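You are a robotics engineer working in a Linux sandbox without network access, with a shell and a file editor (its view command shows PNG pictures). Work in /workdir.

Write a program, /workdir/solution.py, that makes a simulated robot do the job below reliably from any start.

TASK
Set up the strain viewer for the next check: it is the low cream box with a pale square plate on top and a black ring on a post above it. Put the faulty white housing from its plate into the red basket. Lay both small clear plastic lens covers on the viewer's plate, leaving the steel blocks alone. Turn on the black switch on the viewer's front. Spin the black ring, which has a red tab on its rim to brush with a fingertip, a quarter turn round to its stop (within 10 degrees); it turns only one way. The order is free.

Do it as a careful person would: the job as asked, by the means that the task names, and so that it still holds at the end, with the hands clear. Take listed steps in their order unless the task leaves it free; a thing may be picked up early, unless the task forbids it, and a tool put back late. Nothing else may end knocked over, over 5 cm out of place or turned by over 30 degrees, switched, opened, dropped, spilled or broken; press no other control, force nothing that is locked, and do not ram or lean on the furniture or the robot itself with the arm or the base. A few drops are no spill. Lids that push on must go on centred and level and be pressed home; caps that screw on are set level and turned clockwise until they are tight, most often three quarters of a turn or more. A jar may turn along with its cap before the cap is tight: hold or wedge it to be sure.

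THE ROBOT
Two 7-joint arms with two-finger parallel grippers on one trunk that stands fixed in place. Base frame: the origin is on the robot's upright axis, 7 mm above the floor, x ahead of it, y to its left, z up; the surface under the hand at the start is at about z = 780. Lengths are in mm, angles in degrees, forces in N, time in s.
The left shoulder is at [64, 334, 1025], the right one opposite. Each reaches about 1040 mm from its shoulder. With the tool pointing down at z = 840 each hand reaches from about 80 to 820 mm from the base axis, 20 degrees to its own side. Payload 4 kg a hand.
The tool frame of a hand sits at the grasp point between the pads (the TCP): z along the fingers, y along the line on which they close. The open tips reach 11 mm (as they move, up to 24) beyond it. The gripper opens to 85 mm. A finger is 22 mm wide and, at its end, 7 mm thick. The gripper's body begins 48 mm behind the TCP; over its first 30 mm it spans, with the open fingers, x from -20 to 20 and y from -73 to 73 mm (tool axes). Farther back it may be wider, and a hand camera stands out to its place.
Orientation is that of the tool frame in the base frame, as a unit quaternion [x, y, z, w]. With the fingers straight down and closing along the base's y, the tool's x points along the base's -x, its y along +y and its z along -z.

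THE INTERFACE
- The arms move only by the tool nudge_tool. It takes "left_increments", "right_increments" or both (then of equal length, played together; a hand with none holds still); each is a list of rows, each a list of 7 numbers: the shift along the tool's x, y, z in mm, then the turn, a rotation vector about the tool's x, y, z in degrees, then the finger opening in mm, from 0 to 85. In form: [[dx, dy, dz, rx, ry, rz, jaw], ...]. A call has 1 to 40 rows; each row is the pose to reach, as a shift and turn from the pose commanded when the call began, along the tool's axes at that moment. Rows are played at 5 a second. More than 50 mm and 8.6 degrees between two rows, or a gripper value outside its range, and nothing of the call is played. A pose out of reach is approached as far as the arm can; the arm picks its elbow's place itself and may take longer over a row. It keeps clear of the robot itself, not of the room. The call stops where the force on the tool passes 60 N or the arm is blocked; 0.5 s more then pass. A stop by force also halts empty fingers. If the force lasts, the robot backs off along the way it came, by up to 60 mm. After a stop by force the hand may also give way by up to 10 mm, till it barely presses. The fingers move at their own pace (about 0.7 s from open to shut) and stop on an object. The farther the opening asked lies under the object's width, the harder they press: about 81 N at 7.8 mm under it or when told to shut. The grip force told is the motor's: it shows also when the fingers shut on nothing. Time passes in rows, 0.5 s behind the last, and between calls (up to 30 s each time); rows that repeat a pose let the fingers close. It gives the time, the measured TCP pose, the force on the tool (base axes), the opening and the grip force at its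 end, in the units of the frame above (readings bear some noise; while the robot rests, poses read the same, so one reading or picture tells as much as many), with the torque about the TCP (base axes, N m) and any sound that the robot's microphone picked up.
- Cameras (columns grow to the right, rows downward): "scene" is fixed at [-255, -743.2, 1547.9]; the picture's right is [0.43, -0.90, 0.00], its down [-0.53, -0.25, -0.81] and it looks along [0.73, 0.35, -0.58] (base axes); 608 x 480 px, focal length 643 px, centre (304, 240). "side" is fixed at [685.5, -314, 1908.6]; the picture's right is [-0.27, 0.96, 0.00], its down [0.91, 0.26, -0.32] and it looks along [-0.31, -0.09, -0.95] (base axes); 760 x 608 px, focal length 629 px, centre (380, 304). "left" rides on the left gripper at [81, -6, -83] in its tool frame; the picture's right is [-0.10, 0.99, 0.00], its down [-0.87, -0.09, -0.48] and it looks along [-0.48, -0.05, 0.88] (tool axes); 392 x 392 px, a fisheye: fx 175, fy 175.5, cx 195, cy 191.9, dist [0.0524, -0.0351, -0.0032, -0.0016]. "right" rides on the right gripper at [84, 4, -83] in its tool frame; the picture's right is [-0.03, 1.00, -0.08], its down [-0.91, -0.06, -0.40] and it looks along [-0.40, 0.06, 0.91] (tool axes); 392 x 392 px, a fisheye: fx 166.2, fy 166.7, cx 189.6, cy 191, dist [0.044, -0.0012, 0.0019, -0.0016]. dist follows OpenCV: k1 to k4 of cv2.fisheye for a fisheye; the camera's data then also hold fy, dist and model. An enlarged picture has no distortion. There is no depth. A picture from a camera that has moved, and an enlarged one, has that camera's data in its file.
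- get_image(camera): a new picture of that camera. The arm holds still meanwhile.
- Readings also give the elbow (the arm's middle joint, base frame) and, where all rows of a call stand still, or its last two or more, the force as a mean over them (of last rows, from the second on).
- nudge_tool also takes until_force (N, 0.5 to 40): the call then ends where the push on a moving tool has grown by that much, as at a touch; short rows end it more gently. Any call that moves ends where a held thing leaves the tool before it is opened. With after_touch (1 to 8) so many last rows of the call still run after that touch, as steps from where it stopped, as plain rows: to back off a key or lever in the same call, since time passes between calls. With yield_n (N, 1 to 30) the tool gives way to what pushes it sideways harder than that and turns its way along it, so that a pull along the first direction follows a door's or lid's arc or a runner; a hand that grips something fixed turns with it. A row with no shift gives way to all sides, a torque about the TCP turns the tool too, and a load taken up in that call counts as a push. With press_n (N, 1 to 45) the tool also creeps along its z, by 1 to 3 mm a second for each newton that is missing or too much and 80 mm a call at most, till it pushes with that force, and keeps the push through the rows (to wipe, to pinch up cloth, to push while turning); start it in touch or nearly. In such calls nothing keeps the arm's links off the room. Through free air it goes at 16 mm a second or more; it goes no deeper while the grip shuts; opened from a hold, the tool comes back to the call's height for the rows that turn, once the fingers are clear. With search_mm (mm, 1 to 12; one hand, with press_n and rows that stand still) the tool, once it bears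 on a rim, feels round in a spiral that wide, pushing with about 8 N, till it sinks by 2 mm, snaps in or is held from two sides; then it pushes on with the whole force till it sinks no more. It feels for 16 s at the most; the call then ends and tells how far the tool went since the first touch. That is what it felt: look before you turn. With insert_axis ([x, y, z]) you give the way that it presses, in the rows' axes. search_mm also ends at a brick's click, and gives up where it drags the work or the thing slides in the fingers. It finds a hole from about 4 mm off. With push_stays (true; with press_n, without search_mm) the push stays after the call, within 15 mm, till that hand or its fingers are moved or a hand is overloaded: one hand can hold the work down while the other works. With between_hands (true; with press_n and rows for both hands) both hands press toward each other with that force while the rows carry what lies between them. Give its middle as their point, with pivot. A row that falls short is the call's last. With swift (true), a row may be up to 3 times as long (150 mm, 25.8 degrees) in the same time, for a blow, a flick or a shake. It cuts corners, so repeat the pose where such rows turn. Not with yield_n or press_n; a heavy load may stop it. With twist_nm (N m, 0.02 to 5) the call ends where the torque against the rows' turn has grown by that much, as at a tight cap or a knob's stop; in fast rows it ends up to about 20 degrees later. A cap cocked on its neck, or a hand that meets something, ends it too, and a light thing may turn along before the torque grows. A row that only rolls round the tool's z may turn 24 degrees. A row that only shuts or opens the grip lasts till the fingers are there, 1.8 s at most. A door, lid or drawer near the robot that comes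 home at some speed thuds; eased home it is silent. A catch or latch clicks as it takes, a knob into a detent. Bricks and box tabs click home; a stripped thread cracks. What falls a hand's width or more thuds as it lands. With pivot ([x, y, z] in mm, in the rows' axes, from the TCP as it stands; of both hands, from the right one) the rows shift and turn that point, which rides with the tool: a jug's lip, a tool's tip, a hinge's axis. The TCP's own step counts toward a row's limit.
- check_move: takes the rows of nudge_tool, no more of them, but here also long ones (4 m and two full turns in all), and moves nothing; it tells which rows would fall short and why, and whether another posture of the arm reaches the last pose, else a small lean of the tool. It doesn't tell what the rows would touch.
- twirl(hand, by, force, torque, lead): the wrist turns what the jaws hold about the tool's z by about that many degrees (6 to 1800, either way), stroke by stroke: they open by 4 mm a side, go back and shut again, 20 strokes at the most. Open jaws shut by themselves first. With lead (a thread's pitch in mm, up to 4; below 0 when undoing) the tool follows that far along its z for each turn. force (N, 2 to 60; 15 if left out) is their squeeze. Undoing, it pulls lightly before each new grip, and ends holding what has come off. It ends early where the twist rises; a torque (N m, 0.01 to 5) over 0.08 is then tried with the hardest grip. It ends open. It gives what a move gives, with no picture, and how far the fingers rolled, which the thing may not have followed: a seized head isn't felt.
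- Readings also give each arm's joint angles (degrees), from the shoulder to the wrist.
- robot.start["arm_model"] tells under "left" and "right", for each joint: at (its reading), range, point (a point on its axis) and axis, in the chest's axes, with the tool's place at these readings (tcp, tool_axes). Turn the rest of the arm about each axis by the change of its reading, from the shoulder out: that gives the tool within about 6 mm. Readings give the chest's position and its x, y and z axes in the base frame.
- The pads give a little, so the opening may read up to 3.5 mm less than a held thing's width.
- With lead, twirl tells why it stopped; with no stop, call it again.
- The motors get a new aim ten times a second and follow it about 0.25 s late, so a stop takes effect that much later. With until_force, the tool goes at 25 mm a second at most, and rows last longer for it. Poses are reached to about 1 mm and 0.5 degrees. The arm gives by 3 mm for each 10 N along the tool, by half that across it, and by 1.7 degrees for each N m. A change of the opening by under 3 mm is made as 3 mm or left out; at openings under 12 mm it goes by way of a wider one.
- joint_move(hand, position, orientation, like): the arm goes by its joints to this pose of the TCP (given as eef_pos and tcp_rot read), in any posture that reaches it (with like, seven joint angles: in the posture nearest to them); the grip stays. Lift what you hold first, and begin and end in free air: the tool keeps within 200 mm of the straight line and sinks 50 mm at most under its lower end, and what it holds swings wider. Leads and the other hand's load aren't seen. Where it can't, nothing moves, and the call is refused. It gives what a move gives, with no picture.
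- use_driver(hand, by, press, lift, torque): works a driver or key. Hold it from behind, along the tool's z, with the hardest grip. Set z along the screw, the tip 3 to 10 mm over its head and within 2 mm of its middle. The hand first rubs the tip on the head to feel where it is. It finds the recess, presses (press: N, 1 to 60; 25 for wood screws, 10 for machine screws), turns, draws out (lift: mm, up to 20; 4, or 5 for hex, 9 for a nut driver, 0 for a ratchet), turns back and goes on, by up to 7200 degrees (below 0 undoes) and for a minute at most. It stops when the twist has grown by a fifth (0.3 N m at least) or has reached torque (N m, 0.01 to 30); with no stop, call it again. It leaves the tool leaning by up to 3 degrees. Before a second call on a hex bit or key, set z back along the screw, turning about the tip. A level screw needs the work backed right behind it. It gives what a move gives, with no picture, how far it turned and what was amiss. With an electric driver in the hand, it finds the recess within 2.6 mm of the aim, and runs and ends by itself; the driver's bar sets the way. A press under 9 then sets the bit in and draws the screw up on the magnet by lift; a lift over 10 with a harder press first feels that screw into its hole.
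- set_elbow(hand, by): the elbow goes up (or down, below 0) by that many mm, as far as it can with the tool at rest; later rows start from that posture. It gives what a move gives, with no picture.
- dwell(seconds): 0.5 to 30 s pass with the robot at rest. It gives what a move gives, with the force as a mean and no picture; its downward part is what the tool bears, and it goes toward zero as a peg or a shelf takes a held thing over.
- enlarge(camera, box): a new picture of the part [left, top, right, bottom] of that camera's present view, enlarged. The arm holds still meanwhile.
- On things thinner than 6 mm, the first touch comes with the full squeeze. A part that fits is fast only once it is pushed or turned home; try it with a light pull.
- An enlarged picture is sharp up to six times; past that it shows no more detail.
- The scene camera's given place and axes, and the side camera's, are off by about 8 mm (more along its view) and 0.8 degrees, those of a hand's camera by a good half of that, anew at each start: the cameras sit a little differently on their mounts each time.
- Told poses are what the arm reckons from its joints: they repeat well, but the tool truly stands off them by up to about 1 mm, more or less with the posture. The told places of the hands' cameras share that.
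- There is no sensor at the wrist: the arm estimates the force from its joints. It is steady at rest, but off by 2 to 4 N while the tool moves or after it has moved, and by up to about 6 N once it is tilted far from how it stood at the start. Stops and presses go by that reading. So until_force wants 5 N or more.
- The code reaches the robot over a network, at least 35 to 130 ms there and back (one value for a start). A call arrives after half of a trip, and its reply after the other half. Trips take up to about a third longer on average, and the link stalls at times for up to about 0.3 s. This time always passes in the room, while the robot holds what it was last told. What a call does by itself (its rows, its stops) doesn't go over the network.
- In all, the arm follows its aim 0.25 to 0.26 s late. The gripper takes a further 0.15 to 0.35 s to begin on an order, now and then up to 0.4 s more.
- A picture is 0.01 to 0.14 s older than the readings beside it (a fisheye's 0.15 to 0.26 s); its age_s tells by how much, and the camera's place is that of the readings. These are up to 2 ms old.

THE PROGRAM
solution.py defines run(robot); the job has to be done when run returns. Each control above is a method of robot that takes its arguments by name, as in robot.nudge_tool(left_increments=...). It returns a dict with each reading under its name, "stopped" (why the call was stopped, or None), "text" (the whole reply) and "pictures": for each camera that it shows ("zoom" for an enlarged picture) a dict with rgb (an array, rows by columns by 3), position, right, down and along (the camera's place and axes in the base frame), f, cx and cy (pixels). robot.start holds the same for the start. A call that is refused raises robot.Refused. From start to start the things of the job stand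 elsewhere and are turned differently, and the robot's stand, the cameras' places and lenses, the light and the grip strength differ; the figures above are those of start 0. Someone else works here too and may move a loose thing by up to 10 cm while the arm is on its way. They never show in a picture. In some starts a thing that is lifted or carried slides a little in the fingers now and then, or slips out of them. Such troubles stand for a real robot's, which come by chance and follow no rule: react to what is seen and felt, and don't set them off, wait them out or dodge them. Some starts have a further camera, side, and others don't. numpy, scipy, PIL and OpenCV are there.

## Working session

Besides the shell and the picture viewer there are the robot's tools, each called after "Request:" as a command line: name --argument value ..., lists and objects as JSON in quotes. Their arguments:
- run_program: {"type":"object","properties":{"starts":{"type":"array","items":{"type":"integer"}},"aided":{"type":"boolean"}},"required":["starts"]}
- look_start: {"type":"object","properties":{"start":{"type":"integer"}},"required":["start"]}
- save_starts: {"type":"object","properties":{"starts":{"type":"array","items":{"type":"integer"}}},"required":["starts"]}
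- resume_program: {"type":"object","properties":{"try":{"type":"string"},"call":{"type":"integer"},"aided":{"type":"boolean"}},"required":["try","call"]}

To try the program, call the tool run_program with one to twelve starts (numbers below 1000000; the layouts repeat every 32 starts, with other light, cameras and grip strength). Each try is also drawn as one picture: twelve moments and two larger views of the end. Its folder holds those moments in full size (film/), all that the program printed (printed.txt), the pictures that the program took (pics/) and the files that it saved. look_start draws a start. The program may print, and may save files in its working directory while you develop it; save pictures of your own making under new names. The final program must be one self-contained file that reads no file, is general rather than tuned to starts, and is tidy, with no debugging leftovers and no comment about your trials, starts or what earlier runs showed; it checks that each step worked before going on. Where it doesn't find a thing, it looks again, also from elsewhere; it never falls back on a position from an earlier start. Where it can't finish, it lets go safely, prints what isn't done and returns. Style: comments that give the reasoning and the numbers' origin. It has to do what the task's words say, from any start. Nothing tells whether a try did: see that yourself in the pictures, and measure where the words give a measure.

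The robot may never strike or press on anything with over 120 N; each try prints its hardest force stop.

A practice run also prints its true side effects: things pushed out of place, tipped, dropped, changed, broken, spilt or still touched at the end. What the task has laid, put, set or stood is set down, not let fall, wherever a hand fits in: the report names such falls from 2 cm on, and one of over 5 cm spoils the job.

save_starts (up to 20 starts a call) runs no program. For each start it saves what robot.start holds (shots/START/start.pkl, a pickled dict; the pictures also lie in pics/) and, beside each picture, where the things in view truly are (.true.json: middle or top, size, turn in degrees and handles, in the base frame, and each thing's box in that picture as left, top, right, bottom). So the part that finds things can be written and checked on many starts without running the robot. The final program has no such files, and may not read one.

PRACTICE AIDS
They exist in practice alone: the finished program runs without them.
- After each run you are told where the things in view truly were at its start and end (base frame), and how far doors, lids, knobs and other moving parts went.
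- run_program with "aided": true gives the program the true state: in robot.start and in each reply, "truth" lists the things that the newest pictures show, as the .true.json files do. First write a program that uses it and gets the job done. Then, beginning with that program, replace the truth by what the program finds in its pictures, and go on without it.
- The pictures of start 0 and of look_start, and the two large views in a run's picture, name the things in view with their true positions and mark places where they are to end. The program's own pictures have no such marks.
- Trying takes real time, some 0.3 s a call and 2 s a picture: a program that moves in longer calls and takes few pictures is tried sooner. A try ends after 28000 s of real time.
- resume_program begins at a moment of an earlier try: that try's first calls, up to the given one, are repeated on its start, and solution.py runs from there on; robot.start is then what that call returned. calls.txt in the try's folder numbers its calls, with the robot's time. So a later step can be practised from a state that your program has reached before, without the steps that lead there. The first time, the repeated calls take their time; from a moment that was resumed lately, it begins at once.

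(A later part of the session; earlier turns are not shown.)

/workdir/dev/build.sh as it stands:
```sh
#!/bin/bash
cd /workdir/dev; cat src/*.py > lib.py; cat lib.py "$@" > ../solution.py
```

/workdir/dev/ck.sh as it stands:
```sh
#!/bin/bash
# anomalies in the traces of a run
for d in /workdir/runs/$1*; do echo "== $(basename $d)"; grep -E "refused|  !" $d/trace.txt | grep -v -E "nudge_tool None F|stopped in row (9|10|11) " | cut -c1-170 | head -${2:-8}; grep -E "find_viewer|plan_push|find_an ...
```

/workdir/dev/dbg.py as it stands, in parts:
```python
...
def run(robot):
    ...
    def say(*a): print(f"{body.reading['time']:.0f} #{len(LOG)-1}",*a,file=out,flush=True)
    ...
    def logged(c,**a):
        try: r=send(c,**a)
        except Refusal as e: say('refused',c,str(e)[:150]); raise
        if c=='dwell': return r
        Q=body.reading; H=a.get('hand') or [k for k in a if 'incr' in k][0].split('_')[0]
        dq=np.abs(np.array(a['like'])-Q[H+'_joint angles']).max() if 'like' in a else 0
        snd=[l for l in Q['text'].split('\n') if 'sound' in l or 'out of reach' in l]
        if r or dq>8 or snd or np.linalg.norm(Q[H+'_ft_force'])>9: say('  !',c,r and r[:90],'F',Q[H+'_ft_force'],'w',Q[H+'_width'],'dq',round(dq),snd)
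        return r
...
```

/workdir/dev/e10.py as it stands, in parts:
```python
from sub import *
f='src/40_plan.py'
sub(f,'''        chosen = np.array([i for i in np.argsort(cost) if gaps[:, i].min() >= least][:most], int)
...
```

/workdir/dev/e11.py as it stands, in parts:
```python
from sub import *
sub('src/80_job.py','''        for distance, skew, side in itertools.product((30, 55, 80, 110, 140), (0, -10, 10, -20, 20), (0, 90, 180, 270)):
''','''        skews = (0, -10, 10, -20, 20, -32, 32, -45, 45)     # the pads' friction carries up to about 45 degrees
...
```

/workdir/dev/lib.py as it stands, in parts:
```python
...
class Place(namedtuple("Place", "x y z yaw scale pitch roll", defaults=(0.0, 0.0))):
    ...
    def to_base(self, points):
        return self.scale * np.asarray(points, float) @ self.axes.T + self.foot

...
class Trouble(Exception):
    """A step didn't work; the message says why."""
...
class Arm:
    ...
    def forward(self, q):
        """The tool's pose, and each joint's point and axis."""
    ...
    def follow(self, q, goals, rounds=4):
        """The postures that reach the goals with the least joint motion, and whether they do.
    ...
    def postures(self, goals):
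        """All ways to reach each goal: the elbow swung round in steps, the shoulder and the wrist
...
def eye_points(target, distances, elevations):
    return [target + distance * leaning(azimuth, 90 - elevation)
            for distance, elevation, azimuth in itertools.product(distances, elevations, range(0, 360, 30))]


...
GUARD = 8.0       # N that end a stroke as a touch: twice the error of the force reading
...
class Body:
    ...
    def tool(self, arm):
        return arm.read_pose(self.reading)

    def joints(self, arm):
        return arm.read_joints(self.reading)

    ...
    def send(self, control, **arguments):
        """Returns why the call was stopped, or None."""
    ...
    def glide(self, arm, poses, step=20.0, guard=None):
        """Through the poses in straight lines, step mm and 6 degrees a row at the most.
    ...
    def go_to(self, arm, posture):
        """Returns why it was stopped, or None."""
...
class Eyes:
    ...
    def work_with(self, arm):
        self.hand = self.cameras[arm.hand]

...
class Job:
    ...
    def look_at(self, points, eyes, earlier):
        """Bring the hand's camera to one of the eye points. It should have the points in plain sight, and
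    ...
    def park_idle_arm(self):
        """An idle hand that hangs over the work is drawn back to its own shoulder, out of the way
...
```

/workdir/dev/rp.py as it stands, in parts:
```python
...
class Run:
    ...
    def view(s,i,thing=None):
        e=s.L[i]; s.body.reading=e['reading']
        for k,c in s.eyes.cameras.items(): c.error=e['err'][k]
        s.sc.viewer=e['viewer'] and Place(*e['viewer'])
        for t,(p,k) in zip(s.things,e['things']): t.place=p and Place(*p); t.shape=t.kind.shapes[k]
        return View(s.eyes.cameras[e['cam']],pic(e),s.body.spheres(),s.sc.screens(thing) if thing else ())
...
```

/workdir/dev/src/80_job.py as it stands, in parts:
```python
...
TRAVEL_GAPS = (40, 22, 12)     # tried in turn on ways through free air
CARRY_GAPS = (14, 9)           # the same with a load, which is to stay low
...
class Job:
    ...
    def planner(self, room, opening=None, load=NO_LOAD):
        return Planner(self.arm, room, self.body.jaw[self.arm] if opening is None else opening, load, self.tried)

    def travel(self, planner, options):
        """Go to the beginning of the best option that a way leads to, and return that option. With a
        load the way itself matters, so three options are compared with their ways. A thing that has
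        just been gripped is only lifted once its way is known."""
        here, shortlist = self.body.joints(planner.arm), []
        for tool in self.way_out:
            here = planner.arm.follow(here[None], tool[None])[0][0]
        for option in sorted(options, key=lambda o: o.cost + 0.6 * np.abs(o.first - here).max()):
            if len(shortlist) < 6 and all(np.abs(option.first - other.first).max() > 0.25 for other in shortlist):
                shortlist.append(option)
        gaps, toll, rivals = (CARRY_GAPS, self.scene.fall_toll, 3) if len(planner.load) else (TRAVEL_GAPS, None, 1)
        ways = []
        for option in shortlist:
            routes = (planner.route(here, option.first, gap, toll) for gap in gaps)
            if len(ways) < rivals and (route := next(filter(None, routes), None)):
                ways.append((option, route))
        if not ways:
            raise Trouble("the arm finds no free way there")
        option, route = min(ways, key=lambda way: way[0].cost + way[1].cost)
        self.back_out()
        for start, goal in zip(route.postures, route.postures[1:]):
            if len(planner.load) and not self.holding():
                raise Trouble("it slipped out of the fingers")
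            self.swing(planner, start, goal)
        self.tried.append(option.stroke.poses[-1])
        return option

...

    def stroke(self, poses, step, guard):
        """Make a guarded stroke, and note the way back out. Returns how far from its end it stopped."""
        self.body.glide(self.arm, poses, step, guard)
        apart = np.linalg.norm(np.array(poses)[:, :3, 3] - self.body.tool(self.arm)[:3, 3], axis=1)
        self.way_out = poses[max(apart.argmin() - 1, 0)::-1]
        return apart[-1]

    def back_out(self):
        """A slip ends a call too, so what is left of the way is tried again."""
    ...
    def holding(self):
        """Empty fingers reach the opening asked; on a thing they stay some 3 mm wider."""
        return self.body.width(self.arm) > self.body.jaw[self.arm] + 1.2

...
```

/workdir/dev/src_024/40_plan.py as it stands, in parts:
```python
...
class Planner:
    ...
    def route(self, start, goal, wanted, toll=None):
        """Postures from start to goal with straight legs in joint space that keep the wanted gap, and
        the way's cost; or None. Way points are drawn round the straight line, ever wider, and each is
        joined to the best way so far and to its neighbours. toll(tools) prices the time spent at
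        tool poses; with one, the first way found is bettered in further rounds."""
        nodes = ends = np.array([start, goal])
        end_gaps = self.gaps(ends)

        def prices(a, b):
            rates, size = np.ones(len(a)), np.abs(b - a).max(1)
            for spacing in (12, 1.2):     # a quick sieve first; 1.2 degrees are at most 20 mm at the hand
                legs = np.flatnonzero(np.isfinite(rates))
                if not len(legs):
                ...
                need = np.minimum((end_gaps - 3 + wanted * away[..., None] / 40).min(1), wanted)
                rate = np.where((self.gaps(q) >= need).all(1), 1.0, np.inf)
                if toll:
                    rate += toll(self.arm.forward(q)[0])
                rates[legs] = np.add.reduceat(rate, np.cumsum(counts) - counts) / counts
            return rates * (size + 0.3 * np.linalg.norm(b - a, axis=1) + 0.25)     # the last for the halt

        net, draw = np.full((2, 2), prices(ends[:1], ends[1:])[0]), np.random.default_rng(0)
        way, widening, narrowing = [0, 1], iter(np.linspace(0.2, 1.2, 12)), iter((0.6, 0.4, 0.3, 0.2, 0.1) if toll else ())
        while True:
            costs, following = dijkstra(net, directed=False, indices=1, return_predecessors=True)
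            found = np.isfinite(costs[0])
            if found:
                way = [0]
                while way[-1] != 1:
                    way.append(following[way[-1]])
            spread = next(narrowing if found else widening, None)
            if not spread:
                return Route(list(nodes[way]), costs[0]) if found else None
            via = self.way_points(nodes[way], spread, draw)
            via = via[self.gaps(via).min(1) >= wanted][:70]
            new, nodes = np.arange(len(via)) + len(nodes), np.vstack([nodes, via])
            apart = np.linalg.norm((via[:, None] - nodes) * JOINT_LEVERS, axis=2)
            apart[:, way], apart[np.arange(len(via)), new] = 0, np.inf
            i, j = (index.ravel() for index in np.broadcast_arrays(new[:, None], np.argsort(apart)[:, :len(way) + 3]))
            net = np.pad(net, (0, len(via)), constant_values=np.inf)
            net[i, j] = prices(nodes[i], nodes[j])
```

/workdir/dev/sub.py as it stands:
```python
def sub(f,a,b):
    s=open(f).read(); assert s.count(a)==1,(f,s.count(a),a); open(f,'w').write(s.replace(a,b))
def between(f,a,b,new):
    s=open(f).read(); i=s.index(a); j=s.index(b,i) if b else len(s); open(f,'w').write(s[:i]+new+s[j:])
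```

```bash
cd /workdir/dev && export OMP_NUM_THREADS=1 OPENBLAS_NUM_THREADS=1 && cat > t1.py <<'E'
from rp import *
np.set_printoptions(precision=0,suppress=True,linewidth=200)
for run,k,doubt in (('024_start159',2,60),('024_start143',4,20)):
    r=Run(run); r.view(k); V=r.sc.viewer; r.sc.doubt=doubt
    r.body.reading=r.L[k-1]['reading']
    job=Job(r.body,r.eyes); job.arm,job.idle=sorted(r.body.arms,key=lambda a:np.linalg.norm(a.shoulder-V.foot)); r.eyes.work_with(job.arm)
    print(run,'range',np.degrees(job.arm.high),'sh',job.arm.shoulder,'start',np.degrees(r.body.joints(job.arm)),r.body.tool(job.arm)[:3,3],'idle',r.body.tool(job.idle)[:3,3],'viewer',V.foot)
    def go(arm,q):
        t,p,a=arm.forward(q); print('  ',arm.hand,np.degrees(q),t[0,:3,3],'elbow',p[0,3],'wrist',p[0,5])
    r.body.go_to=go; r.eyes.measure_viewer=lambda *a:True
    if k==2: job.park_idle_arm()
    middle=V.to_base([0,0,170]); job.look_at(middle[None],eye_points(middle,(420,510),(25,40,55)),[] if k==2 else [r.body.tool(job.arm)])
    print('  real end',r.L[k]['reading'][job.arm.hand+'_joint angles'],r.L[k]['reading'][job.idle.hand+'_joint angles'])
E
python3 t1.py; sed -n 1,73p src/30_shapes.py
```

```text
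024_start159 range [175. 126. 175. 145. 175. 117. 175.] sh [  60. -330. 1025.] start [ -11.   -2.    9.   74.    0.  108. -160.] [ 332. -430. 1233.] idle [ 373.  -48. 1197.] viewer [ 467. -563.  786.]
   left [ 15.  -1. -16.  23. -13. 111. 118.] [ 297.  101. 1531.] elbow [  50.  339. 1445.] wrist [ 143.  271. 1738.]
   left [ 34.  -7.  13.  49. -29. 101. 115.] [ 305.   87. 1459.] elbow [  20.  364. 1442.] wrist [ 214.  287. 1677.]
   left [ 44.  -3.  24.  41.  18.  84. 143.] [ 501.  279. 1536.] elbow [  52.  346. 1445.] wrist [ 234.  278. 1692.]
   left [ 52.  -6.  19.  27.   9. 111. 111.] [ 348.  214. 1525.] elbow [  41.  364. 1444.] wrist [ 140.  302. 1736.]
   left [ 70. -12.  16.  34.  19. 107. 125.] [ 311.  180. 1531.] elbow [  37.  411. 1437.] wrist [ 115.  317. 1727.]
   left [ 79. -30.  19.  51.  -4. 105. 149.] [ 186.  211. 1501.] elbow [  24.  538. 1389.] wrist [ 116.  455. 1678.]
   left [ 60. -62.  32.  38. -49.  96. 142.] [ -91.  548. 1633.] elbow [-121.  652. 1226.] wrist [-109.  822. 1490.]
   left [ 55. -59.  41.  64. -21. 103. 148.] [ 142.  461. 1458.] elbow [-139.  629. 1244.] wrist [   5.  735. 1502.]
   left [ 51. -56.  49.  91.   6. 110. 154.] [ 174.  475. 1195.] elbow [-155.  604. 1261.] wrist [ 103.  660. 1433.]
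   left [ 59. -12.  82.  79.  12. 102. 161.] [ 305.  536. 1197.] elbow [  26.  407. 1437.] wrist [ 304.  536. 1507.]
   right [  18.  -20.    0.  101.   31.   85. -140.] [ 334. -405. 1216.] elbow [ -77. -381. 1419.] wrist [ 215. -278. 1473.]
  real end [17.9, -20.4, -0.1, 100.7, 30.7, 84.5, -139.9] [60.6, -14.3, 81.1, 78.8, 14.3, 102.9, 158.7]
024_start143 range [175. 126. 175. 145. 175. 117. 175.] sh [  60. -330. 1025.] start [-124.  -45.  -82.   76.   12.   94.   58.] [ 377. -461. 1238.] idle [ 374.  335. 1130.] viewer [ 277. -719.  891.]
   right [-151.  -14.  -74.   44.    6.   56.   51.] [ 283. -763. 1640.] elbow [ 147. -270. 1432.] wrist [ 250. -456. 1664.]
   right [-137.    5.  -99.   27.   43.   87.   47.] [ 165. -732. 1625.] elbow [  27. -343. 1444.] wrist [ 124. -443. 1726.]
   right [-134.   -3. -109.   62.    9.   85.   88.] [ 450. -528. 1329.] elbow [  71. -299. 1445.] wrist [ 330. -405. 1587.]
   right [-103.   -2. -107.   74.   51.  111.   51.] [ 311. -506. 1331.] elbow [  52. -304. 1445.] wrist [ 354. -271. 1527.]
   right [ -94.   -3. -107.   94.   22.  111.   38.] [ 247. -373. 1165.] elbow [  48. -302. 1445.] wrist [ 352. -224. 1415.]
   right [-89.   0. -62. 104. -19.  48.  50.] [ 493. -458. 1108.] elbow [  51. -327. 1446.] wrist [ 326. -458. 1368.]
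   right [-55.   6. -54.  91. -24.  54.  79.] [ 555. -241. 1191.] elbow [  74. -364. 1444.] wrist [ 388. -359. 1423.]
   right [ -4. -10. -49. 133.   7.  19.  83.] [ 334.  -71. 1009.] elbow [ -21. -332. 1438.] wrist [ 173. -166. 1255.]
   right [ -1. -38.  17.  95. -35.  48.  51.] [ 358. -356. 1492.] elbow [-197. -332. 1358.] wrist [  57. -421. 1520.]
   right [-22. -41.  25.  93. -25.  87.  74.] [ 220. -411. 1344.] elbow [-197. -230. 1343.] wrist [ -34. -433. 1519.]
   right [-31. -54.  51. 102.  -4.  78.  52.] [  21. -571. 1234.] elbow [-233. -160. 1274.] wrist [-210. -447. 1399.]
  real end [-32.1, -53.7, 50.9, 101.9, -5.2, 78.2, 53.4] [106.6, -30.3, 68.4, 92.8, 28.3, 98.2, 143.2]
# ----------------------------------------------------------------------------------------------
# Shapes. They were measured on rectified pictures and are given at the workplace's middle size;
# the whole workplace is up to 8 percent larger or smaller, and that factor is found with the
# viewer. The viewer's frame: origin on the bench under the plate's middle, x from its front to
# its back, z up.
# ----------------------------------------------------------------------------------------------

BENCH_HEIGHT = 820.0
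BENCH = (-260.0, -300.0, 470.0, 780.0)     # the top from its edges to the upstand and the light booth
FOOT_TOP, BOX_TOP, PLATE_TOP = 14.0, 90.0, 92.0
RING_MIDDLE = np.array([-5.0, 0.0, 283.0])
RING_TOP, TAB_TOP, TAB_ORBIT, TAB_RADIUS = 291.0, 325.0, 60.0, 7.2
SWITCH_HUB = np.array([-108.0, 0.0, 52.0])  # where the paddle leaves its collar
PADDLE_THICKNESS = 10.0
LEAD = [(100, -70, 48), (135, -71, 44), (160, -72, 40), (180, -74, 37), (200, -75, 35), (220, -76, 32),
        (240, -78, 30), (303, -80, 29), (360, -78, 41), (415, -74, 60), (470, -70, 78)]     # 6.6 mm thick
BASKET_FLOOR = 4.0
WALL, RIB_TOP = 3.0, 10.0     # the housing's wall thickness, and the height of the rib across its floor

# What the arm keeps off: name, lowest corner, highest corner and the radius of the upright edges.
# The viewer is bolted to the bench, so the other fixtures are given in its frame too.
FIXTURES = [
    ("bench", (-260, -300, -800), (490, 2500, 0), 0),
    ("box", (-100, -100, 0), (100, 100, PLATE_TOP), 0),
    ("foot", (-120, -120, 0), (160, 120, 17), 0),
    ("post", (115, -10, 0), (135, 10, 300), 10),
    ("post", (65, -12, 275), (135, 12, 290), 0),
    ("ring", (-72, -67, 275), (62, 67, RING_TOP), 67),
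    ("switch", (-129, -14, 38), (-100, 14, 66), 0),
    *(("lead", np.minimum(a, b) - 3.3, np.maximum(a, b) + 3.3, 0) for a, b in zip(LEAD, LEAD[1:])),
    ("gauge", (-100, 470, 0), (140, 630, 40), 0),
    ("gauge", (-55, 510, 0), (135, 590, 355), 0),
    ("steel blocks", (340, 440, 0), (450, 660, 35), 0),
    ("light booth", (-20, 780, 0), (470, 1500, 530), 0),
    ("upstand", (465, -305, 0), (600, 2500, 160), 0),
    ("window sill", (470, 200, 0), (600, 2500, 1500), 0),
    ("wall", (545, -2500, -800), (900, 2500, 1500), 0),
    ("second bench", (-2500, -1500, -800), (-470, -470, 10), 0),
    ("second bench", (-2500, -1500, 0), (-520, -560, 700), 0),
]

# The robot's own stand in the base frame, 20 mm too large: beam, mast and head.
STAND = [
    ("stand", (-110, -490, 0), (195, 490, 760), 0),
    ("stand", (-90, -55, 740), (20, 55, 1500), 30),
    ("stand", (-160, -150, 1440), (100, 150, 1800), 30),
]


def tab_position(turn):
    """The tab points to the viewer's front at 0 and goes round anticlockwise, seen from above."""
    return RING_MIDDLE * [1, 1, 0] - TAB_ORBIT * heading(turn)


def tab_block(turn):
    x, y, _ = tab_position(turn)
    return [("tab", (x - 8, y - 8, RING_TOP), (x + 8, y + 8, TAB_TOP), 8)]


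def solid_block(name, size):
    return [(name, size * [-0.5, -0.5, 0], size * [0.5, 0.5, 1], 5)]


def basket_blocks():
    """The walls flare from a floor of 190 x 130 to the rim; each is taken as three steps."""
    blocks = [("basket floor", (-95, -65, 0), (95, 65, BASKET_FLOOR), 0)]
    for low, high, inner, outer in ((0, 20, 0, 12), (20, 40, 5, 17), (40, 61, 10, 23)):
        x0, x1, y0, y1 = 95 + inner, 95 + outer, 65 + inner, 65 + outer
        for a, b in (((x0, -y1), (x1, y1)), ((-x1, -y1), (-x0, y1)), ((-x1, y0), (x1, y1)), ((-x1, -y1), (x1, -y0))):
            blocks.append(("basket", (*a, low), (*b, high), 0))
    return blocks
```

```bash
cd /workdir/dev && export OMP_NUM_THREADS=1 OPENBLAS_NUM_THREADS=1 && cat > e.py <<'E'
from sub import *
sub('src/40_plan.py','''toll(tools) prices the time spent at
        tool poses; with one, the first way found is bettered in further rounds."""''','''toll(tools) prices the time spent at
        tool poses. With one, or if it is winding, the first way found is bettered in further rounds."""''')
sub('src/40_plan.py','iter((0.6, 0.4, 0.3, 0.2, 0.1) if toll else ())','iter((0.6, 0.4, 0.3, 0.2, 0.1))')
sub('src/40_plan.py','''            if not spread:
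''','''            if not spread or found and len(way) <= 3 and not toll:
''')
between('src/80_job.py','    def travel(','    def stroke(','''    def choose_way(self, planner, options):
        """The best option that a way leads to, and that way. With a load the way itself matters, so
        three options are compared with their ways."""
        here, shortlist = self.body.joints(planner.arm), []
        for tool in self.way_out:
            here = planner.arm.follow(here[None], tool[None])[0][0]
        for option in sorted(options, key=lambda o: o.cost + 0.6 * np.abs(o.first - here).max()):
            if len(shortlist) < 6 and all(np.abs(option.first - other.first).max() > 0.25 for other in shortlist):
                shortlist.append(option)
        gaps, toll, rivals = (CARRY_GAPS, self.scene.fall_toll, 3) if len(planner.load) else (TRAVEL_GAPS, None, 1)
        ways = []
        for option in shortlist:
            routes = (planner.route(here, option.first, gap, toll) for gap in gaps)
            if len(ways) < rivals and (route := next(filter(None, routes), None)):
                ways.append((option, route))
        if not ways:
            raise Trouble("the arm finds no free way there")
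        return min(ways, key=lambda way: way[0].cost + way[1].cost)

    def travel(self, planner, options):
        """Go to the beginning of one of the options, and return that option. A thing that has just
        been gripped is only lifted once its way is known."""
        for _ in range(6):
            option, route = self.choose_way(planner, options)
            self.back_out()
            if all(self.swing(planner, *leg) for leg in zip(route.postures, route.postures[1:])):
                self.tried.append(option.stroke.poses[-1])
                return option
        raise Trouble("the arm doesn't take the postures asked")

    def swing(self, planner, start, goal):
        """One leg of a route. joint_move goes straight in joint space as long as the tool neither
        strays nor sinks much, so a leg that would is halved. So is one that it refuses, as it does
        close to things; the short piece that is left is made as a guarded glide. Returns False if
        the arm has picked another posture on the way, from which the route isn't known to be free."""
        arm, t, size = planner.arm, np.linspace(0, 1, 13)[:, None], np.degrees(np.abs(goal - start).max())
        if len(planner.load) and not self.holding():
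            raise Trouble("it slipped out of the fingers")
        if np.degrees(np.abs(self.body.joints(arm) - start).max()) > 20:
            return False
        tools = arm.forward(start + t * (goal - start))[0]
        trail = tools[:, :3, 3]
        stray = np.linalg.norm(trail - trail[0] - t * (trail[-1] - trail[0]), axis=1).max()
        halve, stopped = stray > 120 or trail[[0, -1], 2].min() - trail[:, 2].min() > 30 or size > 95, None
        if not halve:
            try:
                stopped = self.body.go_to(arm, goal)
            except Refusal:
                halve = size > 10
                if not halve:
                    posture, reached = arm.follow(self.body.joints(arm)[None], tools[-1:])
                    if not reached[0] or planner.gaps(posture).min() < min(planner.gaps(goal).min(), 0) - 5:
                        raise
                    stopped = self.body.glide(arm, tools[4::4], 5, 2 * GUARD)
        if stopped:
            raise Trouble(f"the arm was stopped on its way ({stopped})")
        middle = (start + goal) / 2
        return not halve or self.swing(planner, start, middle) and self.swing(planner, middle, goal)

''')
E
python3 e.py && ./build.sh dbg.py && sed -i 's/^    r.body.go_to=go;/    def go2(arm,q): go(arm,q); r.body.reading={**r.body.reading,arm.hand+"_joint angles":np.degrees(q)}\n    r.body.go_to=go2;/' t1.py && time python3 t1.py; grep -h -o "dq [0-9]*" /workdir/runs/0{15,16,17,18,20,24}_*/trace.txt | sort | uniq -c | sort -k3 -n | tr '\n' ';'
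```

```text
024_start159 range [175. 126. 175. 145. 175. 117. 175.] sh [  60. -330. 1025.] start [ -11.   -2.    9.   74.    0.  108. -160.] [ 332. -430. 1233.] idle [ 373.  -48. 1197.] viewer [ 467. -563.  786.]
   left [ 21.   3.  -6.  25. -15. 111. 131.] [ 350.  103. 1494.] elbow [  82.  328. 1445.] wrist [ 210.  257. 1723.]
   left [ 35. -22.  44.  71.  14. 110. 153.] [ 270.  493. 1297.] elbow [ -61.  425. 1416.] wrist [ 189.  493. 1595.]
   left [ 59. -12.  82.  79.  12. 102. 161.] [ 305.  536. 1197.] elbow [  26.  407. 1437.] wrist [ 304.  536. 1507.]
   right [  18.  -20.    0.  101.   31.   85. -140.] [ 334. -405. 1216.] elbow [ -77. -381. 1419.] wrist [ 215. -278. 1473.]
  real end [17.9, -20.4, -0.1, 100.7, 30.7, 84.5, -139.9] [60.6, -14.3, 81.1, 78.8, 14.3, 102.9, 158.7]
024_start143 range [175. 126. 175. 145. 175. 117. 175.] sh [  60. -330. 1025.] start [-124.  -45.  -82.   76.   12.   94.   58.] [ 377. -461. 1238.] idle [ 374.  335. 1130.] viewer [ 277. -719.  891.]
   right [-152.  -13.  -86.   47.   19.   56.   41.] [ 321. -760. 1610.] elbow [ 144. -272. 1433.] wrist [ 287. -455. 1645.]
   right [-87.   7. -67.  81.   8.  50.  71.] [ 551. -569. 1259.] elbow [  53. -378. 1443.] wrist [ 347. -485. 1475.]
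   right [ -6. -19. -14. 120. -10.  20.  78.] [ 489. -245. 1197.] elbow [ -79. -320. 1422.] wrist [ 226. -282. 1357.]
   right [-19. -37.  18. 111.  -7.  49.  65.] [ 316. -521. 1275.] elbow [-179. -255. 1363.] wrist [  70. -431. 1440.]
   right [-31. -54.  51. 102.  -4.  78.  52.] [  21. -571. 1234.] elbow [-233. -160. 1274.] wrist [-210. -447. 1399.]
  real end [-32.1, -53.7, 50.9, 101.9, -5.2, 78.2, 53.4] [106.6, -30.3, 68.4, 92.8, 28.3, 98.2, 143.2]
    537 dq 0;      4 dq 1;      3 dq 2;      2 dq 3;      2 dq 4;      1 dq 5;     18 dq 8;     25 dq 9;     20 dq 10;     13 dq 11;      2 dq 12;      4 dq 13;      2 dq 15;      4 dq 16;      1 dq 17;      1 dq 18;      1 dq 20;      2 dq 22;      1 dq 23;      1 dq 28;      1 dq 29;      1 dq 30;      1 dq 32;      1 dq 34;      1 dq 36;      1 dq 44;      1 dq 48;      1 dq 49;      2 dq 50;      1 dq 56;      1 dq 66;      1 dq 78;      1 dq 82;      1 dq 99;      1 dq 104;      1 dq 105;      1 dq 146;      1 dq 152;      1 dq 157;      1 dq 218;
real	0m6.006s
user	0m5.810s
sys	0m0.180s
```

```bash
cd /workdir/dev && grep -E "dq ([2-9][0-9]|[0-9]{3}) " /workdir/runs/0{15,16,17,18,20,24}_*/trace.txt | sed 's#/workdir/runs/##; s#/trace.txt##' | cut -c1-150; cat fake.py | head -60
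```

```text
015_start65:146 #93   ! joint_move None F [-0.6, 0.7, -0.8] w 85.2 dq 49 []
015_start68:289 #73   ! joint_move None F [-1.7, -2.0, 1.5] w 85.2 dq 20 []
015_start68:297 #73   ! joint_move None F [-0.6, -2.4, 3.9] w 85.2 dq 36 []
015_start77:205 #70   ! joint_move None F [-2.3, -2.1, 2.1] w 85.2 dq 218 []
017_start51:1876 #1660   ! joint_move None F [-7.7, 5.0, 3.1] w 85.2 dq 44 []
017_start52:27 #5   ! joint_move None F [-1.3, 4.6, 2.3] w 85.1 dq 34 []
017_start53:16 #3   ! joint_move None F [1.2, -0.3, -0.2] w 85.1 dq 32 []
017_start53:27 #5   ! joint_move None F [4.9, 2.4, -2.5] w 85.1 dq 28 []
017_start53:1549 #1252   ! joint_move None F [-0.5, 0.3, 0.7] w 85.1 dq 66 []
017_start54:30 #5   ! joint_move None F [-0.2, -1.9, 0.0] w 85.0 dq 29 []
020_start61:275 #63   ! joint_move None F [2.0, 0.9, 3.3] w 85.1 dq 48 []
020_start63:95 #81   ! joint_move None F [4.7, -3.6, 1.7] w 85.1 dq 82 []
020_start63:127 #84   ! joint_move None F [1.5, -1.8, -0.1] w 61.2 dq 22 []
020_start63:130 #84   ! joint_move None F [2.8, -2.0, 0.4] w 61.2 dq 50 []
020_start63:132 #84   ! joint_move None F [3.0, -2.3, 1.3] w 61.2 dq 78 []
020_start63:138 #84   ! joint_move None F [4.2, -3.2, 0.6] w 61.2 dq 23 []
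020_start63:140 #84   ! joint_move None F [4.3, -2.8, 1.1] w 61.2 dq 30 []
024_start143:48 #3   ! joint_move None F [2.4, -3.3, -1.0] w 85.3 dq 56 []
024_start143:1973 #1635   ! joint_move None F [1.1, -0.5, 0.5] w 85.3 dq 22 []
024_start143:3445 #2921   ! joint_move None F [-0.1, -5.7, -1.7] w 85.3 dq 146 []
024_start143:3451 #2921   ! joint_move None F [1.2, -5.1, -2.2] w 85.3 dq 152 []
024_start143:3454 #2921   ! joint_move None F [3.8, -6.8, -2.8] w 85.3 dq 157 []
024_start159:25 #1   ! joint_move None F [0.5, 3.1, -2.2] w 85.1 dq 99 []
024_start159:27 #1   ! joint_move None F [-0.1, 3.7, -0.7] w 85.1 dq 104 []
024_start159:28 #1   ! joint_move None F [0.9, 2.6, -2.6] w 85.1 dq 105 []
024_start159:37 #1   ! joint_move None F [1.8, 2.4, -1.0] w 85.1 dq 50 []
"""kinematic stand-in for the robot and the eyes, to test the planning offline"""
import sys,copy,time
from truths import truth,start
exec(open('lib.py').read())
class Fake:
    class Refused(Exception): pass
    def __init__(s,n):
        s.start=start(n); s.T=truth(n); s.arms={h:Arm(h,s.start) for h in('left','right')}
        s.q={h:a.read_joints(s.start) for h,a in s.arms.items()}; s.w=dict(left=85,right=85); s.t=0; s.held=None
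    def reply(s):
        r=dict(stopped=None,text='',time=round(s.t))
        for h,a in s.arms.items():
            P=a.forward(s.q[h])[0][0]; r.update({h+'_eef_pos':P[:3,3],h+'_tcp_rot':Rotation.from_matrix(P[:3,:3]).as_quat(),h+'_joint angles':np.degrees(s.q[h]),h+'_width':s.w[h],h+'_ft_force':[0,0,0]})
        return r
    def joint_move(s,hand,position,orientation,like):
        s.t+=.8+np.abs(np.degrees(s.q[hand])-like).max()/20; s.q[hand]=np.radians(like); return s.reply()
    def nudge_tool(s,until_force=None,**k):
        (key,rows),=k.items(); h=key.split('_')[0]; a=s.arms[h]; P=a.forward(s.q[h])[0][0]; s.t+=.5+.2*len(rows)
        for r in rows:
            G=P@pose(Rotation.from_rotvec(r[3:6],degrees=True).as_matrix(),r[:3]); q,ok=a.follow(s.q[h][None],G[None]); s.q[h]=q[0]
            if not ok[0] or a.slack(q)[0]<0: print('  FAKE: out of reach')
        s.w[h]=r[6]; return s.reply()
class FakeEyes:
    hand=fixed=None
    def __init__(s,R,body):
        s.body=body; s.scene=c=Scene(); T=R.T; k=T['reject basket']['size'][0]/236; st=T['strain viewer stage']
        c.viewer=Place(*st['top'][:2],st['top'][2]-92*k,st['yaw']+90,k); s.sw=s.ri=0
        for t,n in {c.housing:'faulty housing',c.basket:'reject basket',c.covers[0]:'sample lens cover',c.covers[1]:'dull lens cover'}.items():
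            d=T[n]; t.place=Place(*d['centre'][:2],d['foot_top_z'][0],d['yaw'],k); t.shape=t.kind.shapes[int(d['tilt']>90)]
    def work_with(s,arm): s.arm=arm
    def __getattr__(s,n): return lambda *a:True
    def switch_turn(s): return s.sw if faces_switch(s.scene.viewer,(s.body.tool(s.arm)@s.arm.camera)[:3,3]) else None
    def ring_turn(s): s.scene.ring_turn=s.ri; return s.ri
def fake_run(n,seed=None):
    R=Fake(n); body=Body(R); eyes=FakeEyes(R,body); job=Job(body,eyes); sc=eyes.scene; notes=[]
    if seed is not None:
        rg=np.random.default_rng(seed+100*n); sc.doubt=0
        for t in (sc.housing,*sc.covers):
            if seed>=10: t.shape=t.kind.shapes[-1]
            for _ in range(50):
                p=sc.resting(t,t.place.moved(rg.uniform(30,100)*heading(rg.uniform(0,360)))._replace(yaw=rg.uniform(-180,180)))
                if sc.is_free(t,p,8): t.place=p; break
        sc.doubt=60
    job.holding=lambda: R.held is not None
    sj=body.set_jaw
    def set_jaw(arm,o):
        R.held=1 if job.way_out and o<body.jaw[arm] and o>0 else None
        return sj(arm,o)
    body.set_jaw=set_jaw
    where=[(*np.round(sc.viewer.to_model(t.place.foot)[:2]).astype(int).tolist(),round(t.place.yaw-sc.viewer.yaw)) for t in (sc.housing,*sc.covers)]
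    wc=job.work_control
    def work(read,strokes,opening,touch):
        def st(a,b):
            setattr(eyes,'sw' if opening else 'ri',90); return strokes(a,b)
        return wc(read,st,opening,touch)
    job.work_control=work
    pt=job.plan_transfer
    def plan(t,spots):
        r=pt(t,spots); notes.append(t.kind.name[0]+(f'{r.cost:.0f}' if r else '-')); return r
    job.plan_transfer=plan
```

```bash
cd /workdir/dev && cat > e.py <<'E'
from sub import *
sub('dbg.py',"""        return r
    body.send=logged""","""        if dq>14: say('  like',np.round(a['like']).astype(int),'got',np.round(Q[H+'_joint angles']).astype(int),'from',np.round(q0[H+'_joint angles']).astype(int))
        return r
    body.send=logged""")
sub('dbg.py',"""        try: r=send(c,**a)""","""        q0=body.reading
        try: r=send(c,**a)""")
E
python3 e.py && ./build.sh dbg.py
```

```text
(no output)
```

Request:
run_program --starts '[143,206,222,214,209,203]'

```text
start 143: the program ran to its end; ended at 363 s after 210 calls; force stops 0; side effects: none; picture: runs/027_start143/film.png
truly, at the start (base frame, mm): faulty housing middle [302.0, -669.0, 997.0], turned 30.0 degrees; reject basket middle [349.0, -941.0, 920.0], turned 10.0 degrees; sample lens cover middle [162.0, -464.0, 896.0], turned 146.0 degrees; strain viewer stage top [278.0, -725.0, 986.0], turned 96.0 degrees; dull lens cover middle [54.0, -879.0, 896.0], turned 33.0 degrees; strain viewer switch middle [399.0, -713.0, 943.0], turned to 0.0 degrees (shut 0.0, open 90.0); strain viewer filter ring middle [286.0, -725.0, 1194.0], turned to 0.0 degrees (shut 0.0, open 90.0)
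truly, at the end (base frame, mm): faulty housing middle [299.0, -964.0, 901.0], turned 40.0 degrees; reject basket middle [349.0, -941.0, 920.0], turned 10.0 degrees; sample lens cover middle [311.0, -754.0, 995.0], turned -159.0 degrees; strain viewer stage top [278.0, -725.0, 986.0], turned 96.0 degrees; dull lens cover middle [244.0, -698.0, 995.0], turned 50.0 degrees; strain viewer switch middle [399.0, -713.0, 943.0], turned to 90.0 degrees (shut 0.0, open 90.0); strain viewer filter ring middle [283.0, -722.0, 1194.0], turned to 90.0 degrees (shut 0.0, open 90.0)
truly, parts that move: strain viewer switch turns from 0 (shut) to 90 (open) degrees: 0 at the start, 0 to 90 on the way, 90 at the end; strain viewer filter ring turns from 0 (shut) to 90 (open) degrees: 0 at the start, 0 to 90 on the way, 90 at the end; test bench third drawer slides from 0 (shut) to 372 (open) mm: 0 at the start, 0 to 0 on the way, 0 at the end; thickness gauge plunger slides from 0 (shut) to 49 (open) mm: -0 at the start, -0 to -0 on the way, -0 at the end
The strain viewer is set up.

start 206: the program ran to its end; ended at 373 s after 248 calls; force stops 0; side effects: none; picture: runs/027_start206/film.png
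truly, at the start (base frame, mm): faulty housing middle [528.0, -744.0, 850.0], turned 99.0 degrees; reject basket middle [420.0, -461.0, 784.0], turned 104.0 degrees; sample lens cover middle [542.0, -874.0, 764.0], turned 122.0 degrees; strain viewer stage top [524.0, -703.0, 841.0], turned -95.0 degrees; dull lens cover middle [730.0, -685.0, 764.0], turned 160.0 degrees; strain viewer switch middle [420.0, -693.0, 804.0], turned to 0.0 degrees (shut 0.0, open 90.0); strain viewer filter ring middle [517.0, -702.0, 1019.0], turned to 0.0 degrees (shut 0.0, open 90.0); thickness gauge plunger middle [554.0, -196.0, 990.0], slid to -0.0 (shut 0.0, open 42.0); light booth light selector middle [596.0, 106.0, 1172.0], turned to -0.0 degrees (shut 0.0, open 120.0)
truly, at the end (base frame, mm): faulty housing middle [420.0, -460.0, 768.0], turned 15.0 degrees; reject basket middle [420.0, -461.0, 784.0], turned 104.0 degrees; sample lens cover middle [494.0, -727.0, 849.0], turned 144.0 degrees; strain viewer stage top [524.0, -703.0, 841.0], turned -95.0 degrees; dull lens cover middle [552.0, -679.0, 849.0], turned 148.0 degrees; strain viewer switch middle [420.0, -693.0, 804.0], turned to 90.0 degrees (shut 0.0, open 90.0); strain viewer filter ring middle [519.0, -705.0, 1019.0], turned to 90.0 degrees (shut 0.0, open 90.0); light booth light selector middle [596.0, 106.0, 1172.0], turned to -0.0 degrees (shut 0.0, open 120.0); colour record sheet middle [482.0, 256.0, 757.0], its own corners [[417.0, 353.0, 756.0], [417.0, 159.0, 757.0], [546.0, 159.0, 756.0], [547.0, 352.0, 756.0]], 100% lying open
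truly, parts that move: strain viewer switch turns from 0 (shut) to 90 (open) degrees: 0 at the start, 0 to 90 on the way, 90 at the end; strain viewer filter ring turns from 0 (shut) to 90 (open) degrees: 0 at the start, 0 to 90 on the way, 90 at the end; thickness gauge plunger slides from 0 (shut) to 42 (open) mm: -0 at the start, -0 to -0 on the way, -0 at the end; light booth light selector turns from 0 (shut) to 120 (open) degrees: -0 at the start, -0 to -0 on the way, -0 at the end; test bench third drawer slides from 0 (shut) to 318 (open) mm: 0 at the start, 0 to 0 on the way, 0 at the end
The strain viewer is set up.

start 222: the program ran to its end; ended at 326 s after 195 calls; force stops 0; side effects: none; picture: runs/027_start222/film.png
truly, at the start (base frame, mm): faulty housing middle [453.0, -530.0, 864.0], turned -146.0 degrees; reject basket middle [363.0, -207.0, 796.0], turned -2.0 degrees; sample lens cover middle [447.0, -686.0, 775.0], turned -138.0 degrees; strain viewer stage top [520.0, -525.0, 854.0], turned -87.0 degrees; dull lens cover middle [582.0, -327.0, 775.0], turned -84.0 degrees; strain viewer switch middle [413.0, -531.0, 817.0], turned to 0.0 degrees (shut 0.0, open 90.0); strain viewer filter ring middle [513.0, -525.0, 1035.0], turned to 0.0 degrees (shut 0.0, open 90.0); thickness gauge plunger middle [474.0, -9.0, 1006.0], slid to -0.0 (shut 0.0, open 42.0)
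truly, at the end (base frame, mm): faulty housing middle [365.0, -196.0, 780.0], turned 94.0 degrees; reject basket middle [363.0, -207.0, 796.0], turned -2.0 degrees; sample lens cover middle [494.0, -554.0, 862.0], turned -117.0 degrees; strain viewer stage top [520.0, -525.0, 854.0], turned -87.0 degrees; dull lens cover middle [546.0, -497.0, 862.0], turned -101.0 degrees; strain viewer switch middle [413.0, -531.0, 817.0], turned to 90.0 degrees (shut 0.0, open 90.0); strain viewer filter ring middle [515.0, -527.0, 1035.0], turned to 90.0 degrees (shut 0.0, open 90.0); colour chip middle [292.0, 800.0, 774.0], turned -83.0 degrees
truly, parts that move: strain viewer switch turns from 0 (shut) to 90 (open) degrees: 0 at the start, 0 to 90 on the way, 90 at the end; strain viewer filter ring turns from 0 (shut) to 90 (open) degrees: 0 at the start, 0 to 90 on the way, 90 at the end; thickness gauge plunger slides from 0 (shut) to 42 (open) mm: -0 at the start, -0 to -0 on the way, -0 at the end; light booth light selector turns from 0 (shut) to 120 (open) degrees: 0 at the start, 0 to 0 on the way, 0 at the end; test bench third drawer slides from 0 (shut) to 324 (open) mm: 0 at the start, 0 to 0 on the way, 0 at the end
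Trying again: the fingers missed the housing.
The strain viewer is set up.

start 214: the program ran to its end; ended at 498 s after 361 calls; force stops 0; side effects: none; picture: runs/027_start214/film.png
truly, at the start (base frame, mm): faulty housing middle [514.0, -565.0, 990.0], turned 77.0 degrees; reject basket middle [436.0, -256.0, 915.0], turned 176.0 degrees; sample lens cover middle [278.0, -855.0, 890.0], turned 15.0 degrees; strain viewer stage top [437.0, -596.0, 981.0], turned -92.0 degrees; dull lens cover middle [343.0, -415.0, 890.0], turned -56.0 degrees; strain viewer switch middle [315.0, -592.0, 938.0], turned to 0.0 degrees (shut 0.0, open 90.0); strain viewer filter ring middle [429.0, -595.0, 1188.0], turned to 0.0 degrees (shut 0.0, open 90.0); light booth light selector middle [460.0, 352.0, 1366.0], turned to 0.0 degrees (shut 0.0, open 120.0); colour record sheet middle [316.0, 517.0, 882.0], its own corners [[233.0, 626.0, 882.0], [247.0, 400.0, 882.0], [398.0, 409.0, 882.0], [384.0, 635.0, 882.0]], 100% lying open; thickness gauge plunger middle [434.0, -3.0, 1154.0], slid to -0.0 (shut 0.0, open 48.0); test bench third drawer middle [346.0, -583.0, 745.0], slid to 0.0 (shut 0.0, open 371.0)
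truly, at the end (base frame, mm): faulty housing middle [435.0, -254.0, 896.0], turned -94.0 degrees; reject basket middle [436.0, -256.0, 915.0], turned 176.0 degrees; sample lens cover middle [468.0, -627.0, 989.0], turned 59.0 degrees; strain viewer stage top [437.0, -596.0, 981.0], turned -92.0 degrees; dull lens cover middle [406.0, -564.0, 989.0], turned 103.0 degrees; strain viewer switch middle [315.0, -592.0, 938.0], turned to 90.0 degrees (shut 0.0, open 90.0); strain viewer filter ring middle [432.0, -598.0, 1188.0], turned to 90.0 degrees (shut 0.0, open 90.0); light booth light selector middle [460.0, 352.0, 1366.0], turned to 0.0 degrees (shut 0.0, open 120.0); colour record sheet middle [316.0, 517.0, 882.0], its own corners [[233.0, 626.0, 882.0], [247.0, 400.0, 882.0], [398.0, 409.0, 882.0], [384.0, 635.0, 882.0]], 100% lying open; thickness gauge plunger middle [434.0, -3.0, 1154.0], slid to -0.0 (shut 0.0, open 48.0)
truly, parts that move: strain viewer switch turns from 0 (shut) to 90 (open) degrees: 0 at the start, 0 to 90 on the way, 90 at the end; strain viewer filter ring turns from 0 (shut) to 90 (open) degrees: 0 at the start, 0 to 90 on the way, 90 at the end; light booth light selector turns from 0 (shut) to 120 (open) degrees: 0 at the start, 0 to 0 on the way, 0 at the end; thickness gauge plunger slides from 0 (shut) to 48 (open) mm: -0 at the start, -0 to -0 on the way, -0 at the end; test bench third drawer slides from 0 (shut) to 371 (open) mm: 0 at the start, 0 to 0 on the way, 0 at the end
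The strain viewer is set up.

start 209: the program ran to its end; ended at 469 s after 318 calls; force stops 0; side effects: none; picture: runs/027_start209/film.png
truly, at the start (base frame, mm): faulty housing middle [496.0, -425.0, 842.0], turned -58.0 degrees; reject basket middle [466.0, -174.0, 776.0], turned 73.0 degrees; sample lens cover middle [440.0, -634.0, 755.0], turned 160.0 degrees; strain viewer stage top [473.0, -478.0, 833.0], turned -88.0 degrees; dull lens cover middle [798.0, -238.0, 755.0], turned 171.0 degrees; strain viewer switch middle [369.0, -482.0, 796.0], turned to 0.0 degrees (shut 0.0, open 90.0); strain viewer filter ring middle [466.0, -478.0, 1010.0], turned to 0.0 degrees (shut 0.0, open 90.0); thickness gauge plunger middle [436.0, 28.0, 981.0], slid to -0.0 (shut 0.0, open 42.0)
truly, at the end (base frame, mm): faulty housing middle [479.0, -181.0, 760.0], turned -16.0 degrees; reject basket middle [466.0, -174.0, 776.0], turned 73.0 degrees; sample lens cover middle [447.0, -506.0, 840.0], turned 168.0 degrees; strain viewer stage top [473.0, -478.0, 833.0], turned -88.0 degrees; dull lens cover middle [498.0, -450.0, 840.0], turned 78.0 degrees; strain viewer switch middle [369.0, -482.0, 796.0], turned to 90.0 degrees (shut 0.0, open 90.0); strain viewer filter ring middle [468.0, -480.0, 1010.0], turned to 90.0 degrees (shut 0.0, open 90.0); light booth light selector middle [437.0, 333.0, 1163.0], turned to 0.0 degrees (shut 0.0, open 120.0); colour record sheet middle [304.0, 466.0, 748.0], its own corners [[228.0, 554.0, 748.0], [253.0, 362.0, 748.0], [381.0, 378.0, 748.0], [356.0, 570.0, 748.0]], 100% lying open
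truly, parts that move: strain viewer switch turns from 0 (shut) to 90 (open) degrees: 0 at the start, 0 to 90 on the way, 90 at the end; strain viewer filter ring turns from 0 (shut) to 90 (open) degrees: 0 at the start, 0 to 90 on the way, 90 at the end; thickness gauge plunger slides from 0 (shut) to 42 (open) mm: -0 at the start, -0 to -0 on the way, -0 at the end; test bench third drawer slides from 0 (shut) to 318 (open) mm: 0 at the start, 0 to 0 on the way, 0 at the end; light booth light selector turns from 0 (shut) to 120 (open) degrees: 0 at the start, 0 to 0 on the way, 0 at the end
The strain viewer is set up.

start 203: the program ran to its end; ended at 355 s after 201 calls; force stops 0; side effects: none; picture: runs/027_start203/film.png
truly, at the start (base frame, mm): faulty housing middle [512.0, -566.0, 877.0], turned 158.0 degrees; reject basket middle [398.0, -351.0, 809.0], turned 154.0 degrees; sample lens cover middle [339.0, -721.0, 788.0], turned 86.0 degrees; strain viewer stage top [518.0, -613.0, 868.0], turned -87.0 degrees; dull lens cover middle [801.0, -510.0, 788.0], turned -112.0 degrees; strain viewer switch middle [410.0, -618.0, 830.0], turned to 0.0 degrees (shut 0.0, open 90.0); strain viewer filter ring middle [510.0, -613.0, 1051.0], turned to 0.0 degrees (shut 0.0, open 90.0); thickness gauge plunger middle [477.0, -91.0, 1021.0], slid to -0.0 (shut 0.0, open 43.0); light booth light selector middle [476.0, 223.0, 1209.0], turned to 0.0 degrees (shut 0.0, open 120.0)
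truly, at the end (base frame, mm): faulty housing middle [401.0, -349.0, 793.0], turned -115.0 degrees; reject basket middle [398.0, -350.0, 809.0], turned 154.0 degrees; sample lens cover middle [492.0, -642.0, 876.0], turned 63.0 degrees; strain viewer stage top [518.0, -613.0, 868.0], turned -87.0 degrees; dull lens cover middle [544.0, -585.0, 876.0], turned 168.0 degrees; strain viewer switch middle [410.0, -618.0, 830.0], turned to 90.0 degrees (shut 0.0, open 90.0); strain viewer filter ring middle [513.0, -615.0, 1051.0], turned to 90.0 degrees (shut 0.0, open 90.0)
truly, parts that move: strain viewer switch turns from 0 (shut) to 90 (open) degrees: 0 at the start, 0 to 90 on the way, 90 at the end; strain viewer filter ring turns from 0 (shut) to 90 (open) degrees: 0 at the start, 0 to 90 on the way, 90 at the end; thickness gauge plunger slides from 0 (shut) to 43 (open) mm: -0 at the start, -0 to -0 on the way, -0 at the end; light booth light selector turns from 0 (shut) to 120 (open) degrees: 0 at the start, 0 to 0 on the way, 0 at the end; test bench third drawer slides from 0 (shut) to 328 (open) mm: 0 at the start, 0 to 0 on the way, 0 at the end
Trying again: the housing isn't seen where it was.
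The strain viewer is set up.
```

```bash
cd /workdir/dev && ./ck.sh 027 5; grep -h " like " /workdir/runs/027_*/trace.txt; grep -n -B8 -A8 "set_jaw 3[0-9]\.\|set_jaw 4[0-3]" /workdir/runs/027_start222/trace.txt | grep -v measure_v | head -24 | cut -c1-150
```

```text
== 027_start143
236 #64   ! joint_move None F [1.4, -2.3, 0.7] w 53.0 dq 9 []
  [0.67];ring_turn -0.0 [0.78];ring_turn 90.3 [0.92];switch_turn None ;switch_turn 0.1 [0.79];switch_turn 89.6 [0.45];ring_turn 90.0 [0.78];switch_turn 89.7 [0.49];

== 027_start203
  [0.69];ring_turn -0.3 [0.36, 0.9];ring_turn 90.3 [0.87];switch_turn None ;switch_turn 0.1 [0.76];switch_turn 90.1 [0.79];ring_turn 90.0 [0.88];switch_turn 90.2 [0.79];

== 027_start206
8 #1   ! joint_move None F [-0.4, 0.3, -0.8] w 85.2 dq 8 []
236 #94   ! joint_move None F [-1.6, -0.2, 1.2] w 85.2 dq 9 []
  [0.66];find_anywhere False  45 tiles [0.36, 0.26, 0.24, 0.22];plan_push [  0.1 -12.2  91.9] ;ring_turn -0.1 [0.29, 0.78];ring_turn 90.0 [0.75];switch_turn None ;switch_turn -0.0 [0.66];switch_turn None ;switch_turn 90.3 [0.57];ring_turn 90.2 [0.78];switch_turn 90.3 [0.6];

== 027_start209
333 #178   ! joint_move None F [-1.1, 0.9, 1.0] w 85.1 dq 9 []
find_viewer False  12 tiles [0.36, 0.29, 0.13, 0.12];  [0.59];find_anywhere False  40 tiles [0.29, 0.24, 0.2, 0.2];find_anywhere False  37 tiles [0.27, 0.21, 0.18, 0.18];ring_turn -0.2 [0.53];ring_turn 90.1 [0.76];switch_turn None ;switch_turn 0.1 [0.71];switch_turn None ;switch_turn 89.9 [0.5];ring_turn 89.7 [0.78];switch_turn 89.9 [0.52];

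== 027_start214
31 #5   ! joint_move None F [0.6, 0.0, 0.1] w 85.1 dq 9 []
240 #173   ! joint_move None F [1.5, -0.7, 0.0] w 53.2 dq 11 []
  [0.69];find_anywhere False  [0.03];find_anywhere False  [0.02];find_anywhere False  [0.01];ring_turn -0.1 [0.72];ring_turn 90.0 [0.9];switch_turn None ;switch_turn None ;switch_turn 0.0 [0.56];switch_turn 90.0 [0.78];ring_turn 89.9 [0.73];switch_turn 90.1 [0.77];

== 027_start222
  [0.57];ring_turn -0.2 [0.45, 0.87];ring_turn 90.0 [0.79];switch_turn None ;switch_turn -0.3 [0.79];switch_turn 90.1 [0.83];ring_turn 89.8 [0.88];switch_turn 90.2 [0.83];

14-36 #29 confirm True bask at [-146.2  346.2   -0.9] yaw 355 sh 0 [0.73] cpu 0
15-36 #30 confirm True hous at [-71.5  -1.9  91.9] yaw 210 sh 0 [0.69] cpu 0
17-53 #33 find_near True hous at [-70.9  -1.7  91.8] yaw 211 sh 0 [0.77] cpu 0
18-53 #33 plan_transfer 8.1 tilt 37 w 45  cpu 4
19-60 #33 set_jaw 60.2 60.1  cpu 0
20-67 #34 confirm True hous at [-70.9  -1.4  91.3] yaw 211 sh 0 [0.66] cpu 0
21-72 #34 stroke 0.2  cpu 0
22:74 #34 set_jaw 40.7 41.0  cpu 0
23-76 #34 set_jaw 60.2 60.1  cpu 0
24-81 #34 set_jaw 85.0 85.3  cpu 0
26-83 #38 find_near True hous at [ 0.5 29.5 92. ] yaw 210 sh 0 [0.1, 0.58] cpu 1
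27-83 #38 plan_transfer 11.5 tilt 37 w 45  cpu 4
28-91 #38 set_jaw 70.5 71.3  cpu 0
29-102 #40 confirm True hous at [ 0.5 29.5 92. ] yaw 210 sh 0 [0.28, 0.63] cpu 0
30-108 #40 stroke 0.3  cpu 0
31:110 #40 set_jaw 40.7 46.8  cpu 0
32-128 #41 confirm True bask at [-146.5  345.8   -0.5] yaw 354 sh 0 [0.37] cpu 0
33-131 #41   ! nudge_tool stopped in row 10 (right hand): the force on the tool changed by as much as was asked; the F [1.1, 0.9, 0.6] w 46.4 dq 0 []
34-131 #41 stroke 3.8  cpu 0
35-133 #41 set_jaw 70.5 70.6  cpu 0
36-137 #41 set_jaw 85.0 85.3  cpu 0
38-141 #42 find_near True hous at [-142.4  357.     3.7] yaw 91 sh 0 [0.73] cpu 1
39-141 #43 confirm True lens at [ -86.3 -165.3    1.5] yaw 38 sh 0 [0.58] cpu 0
```

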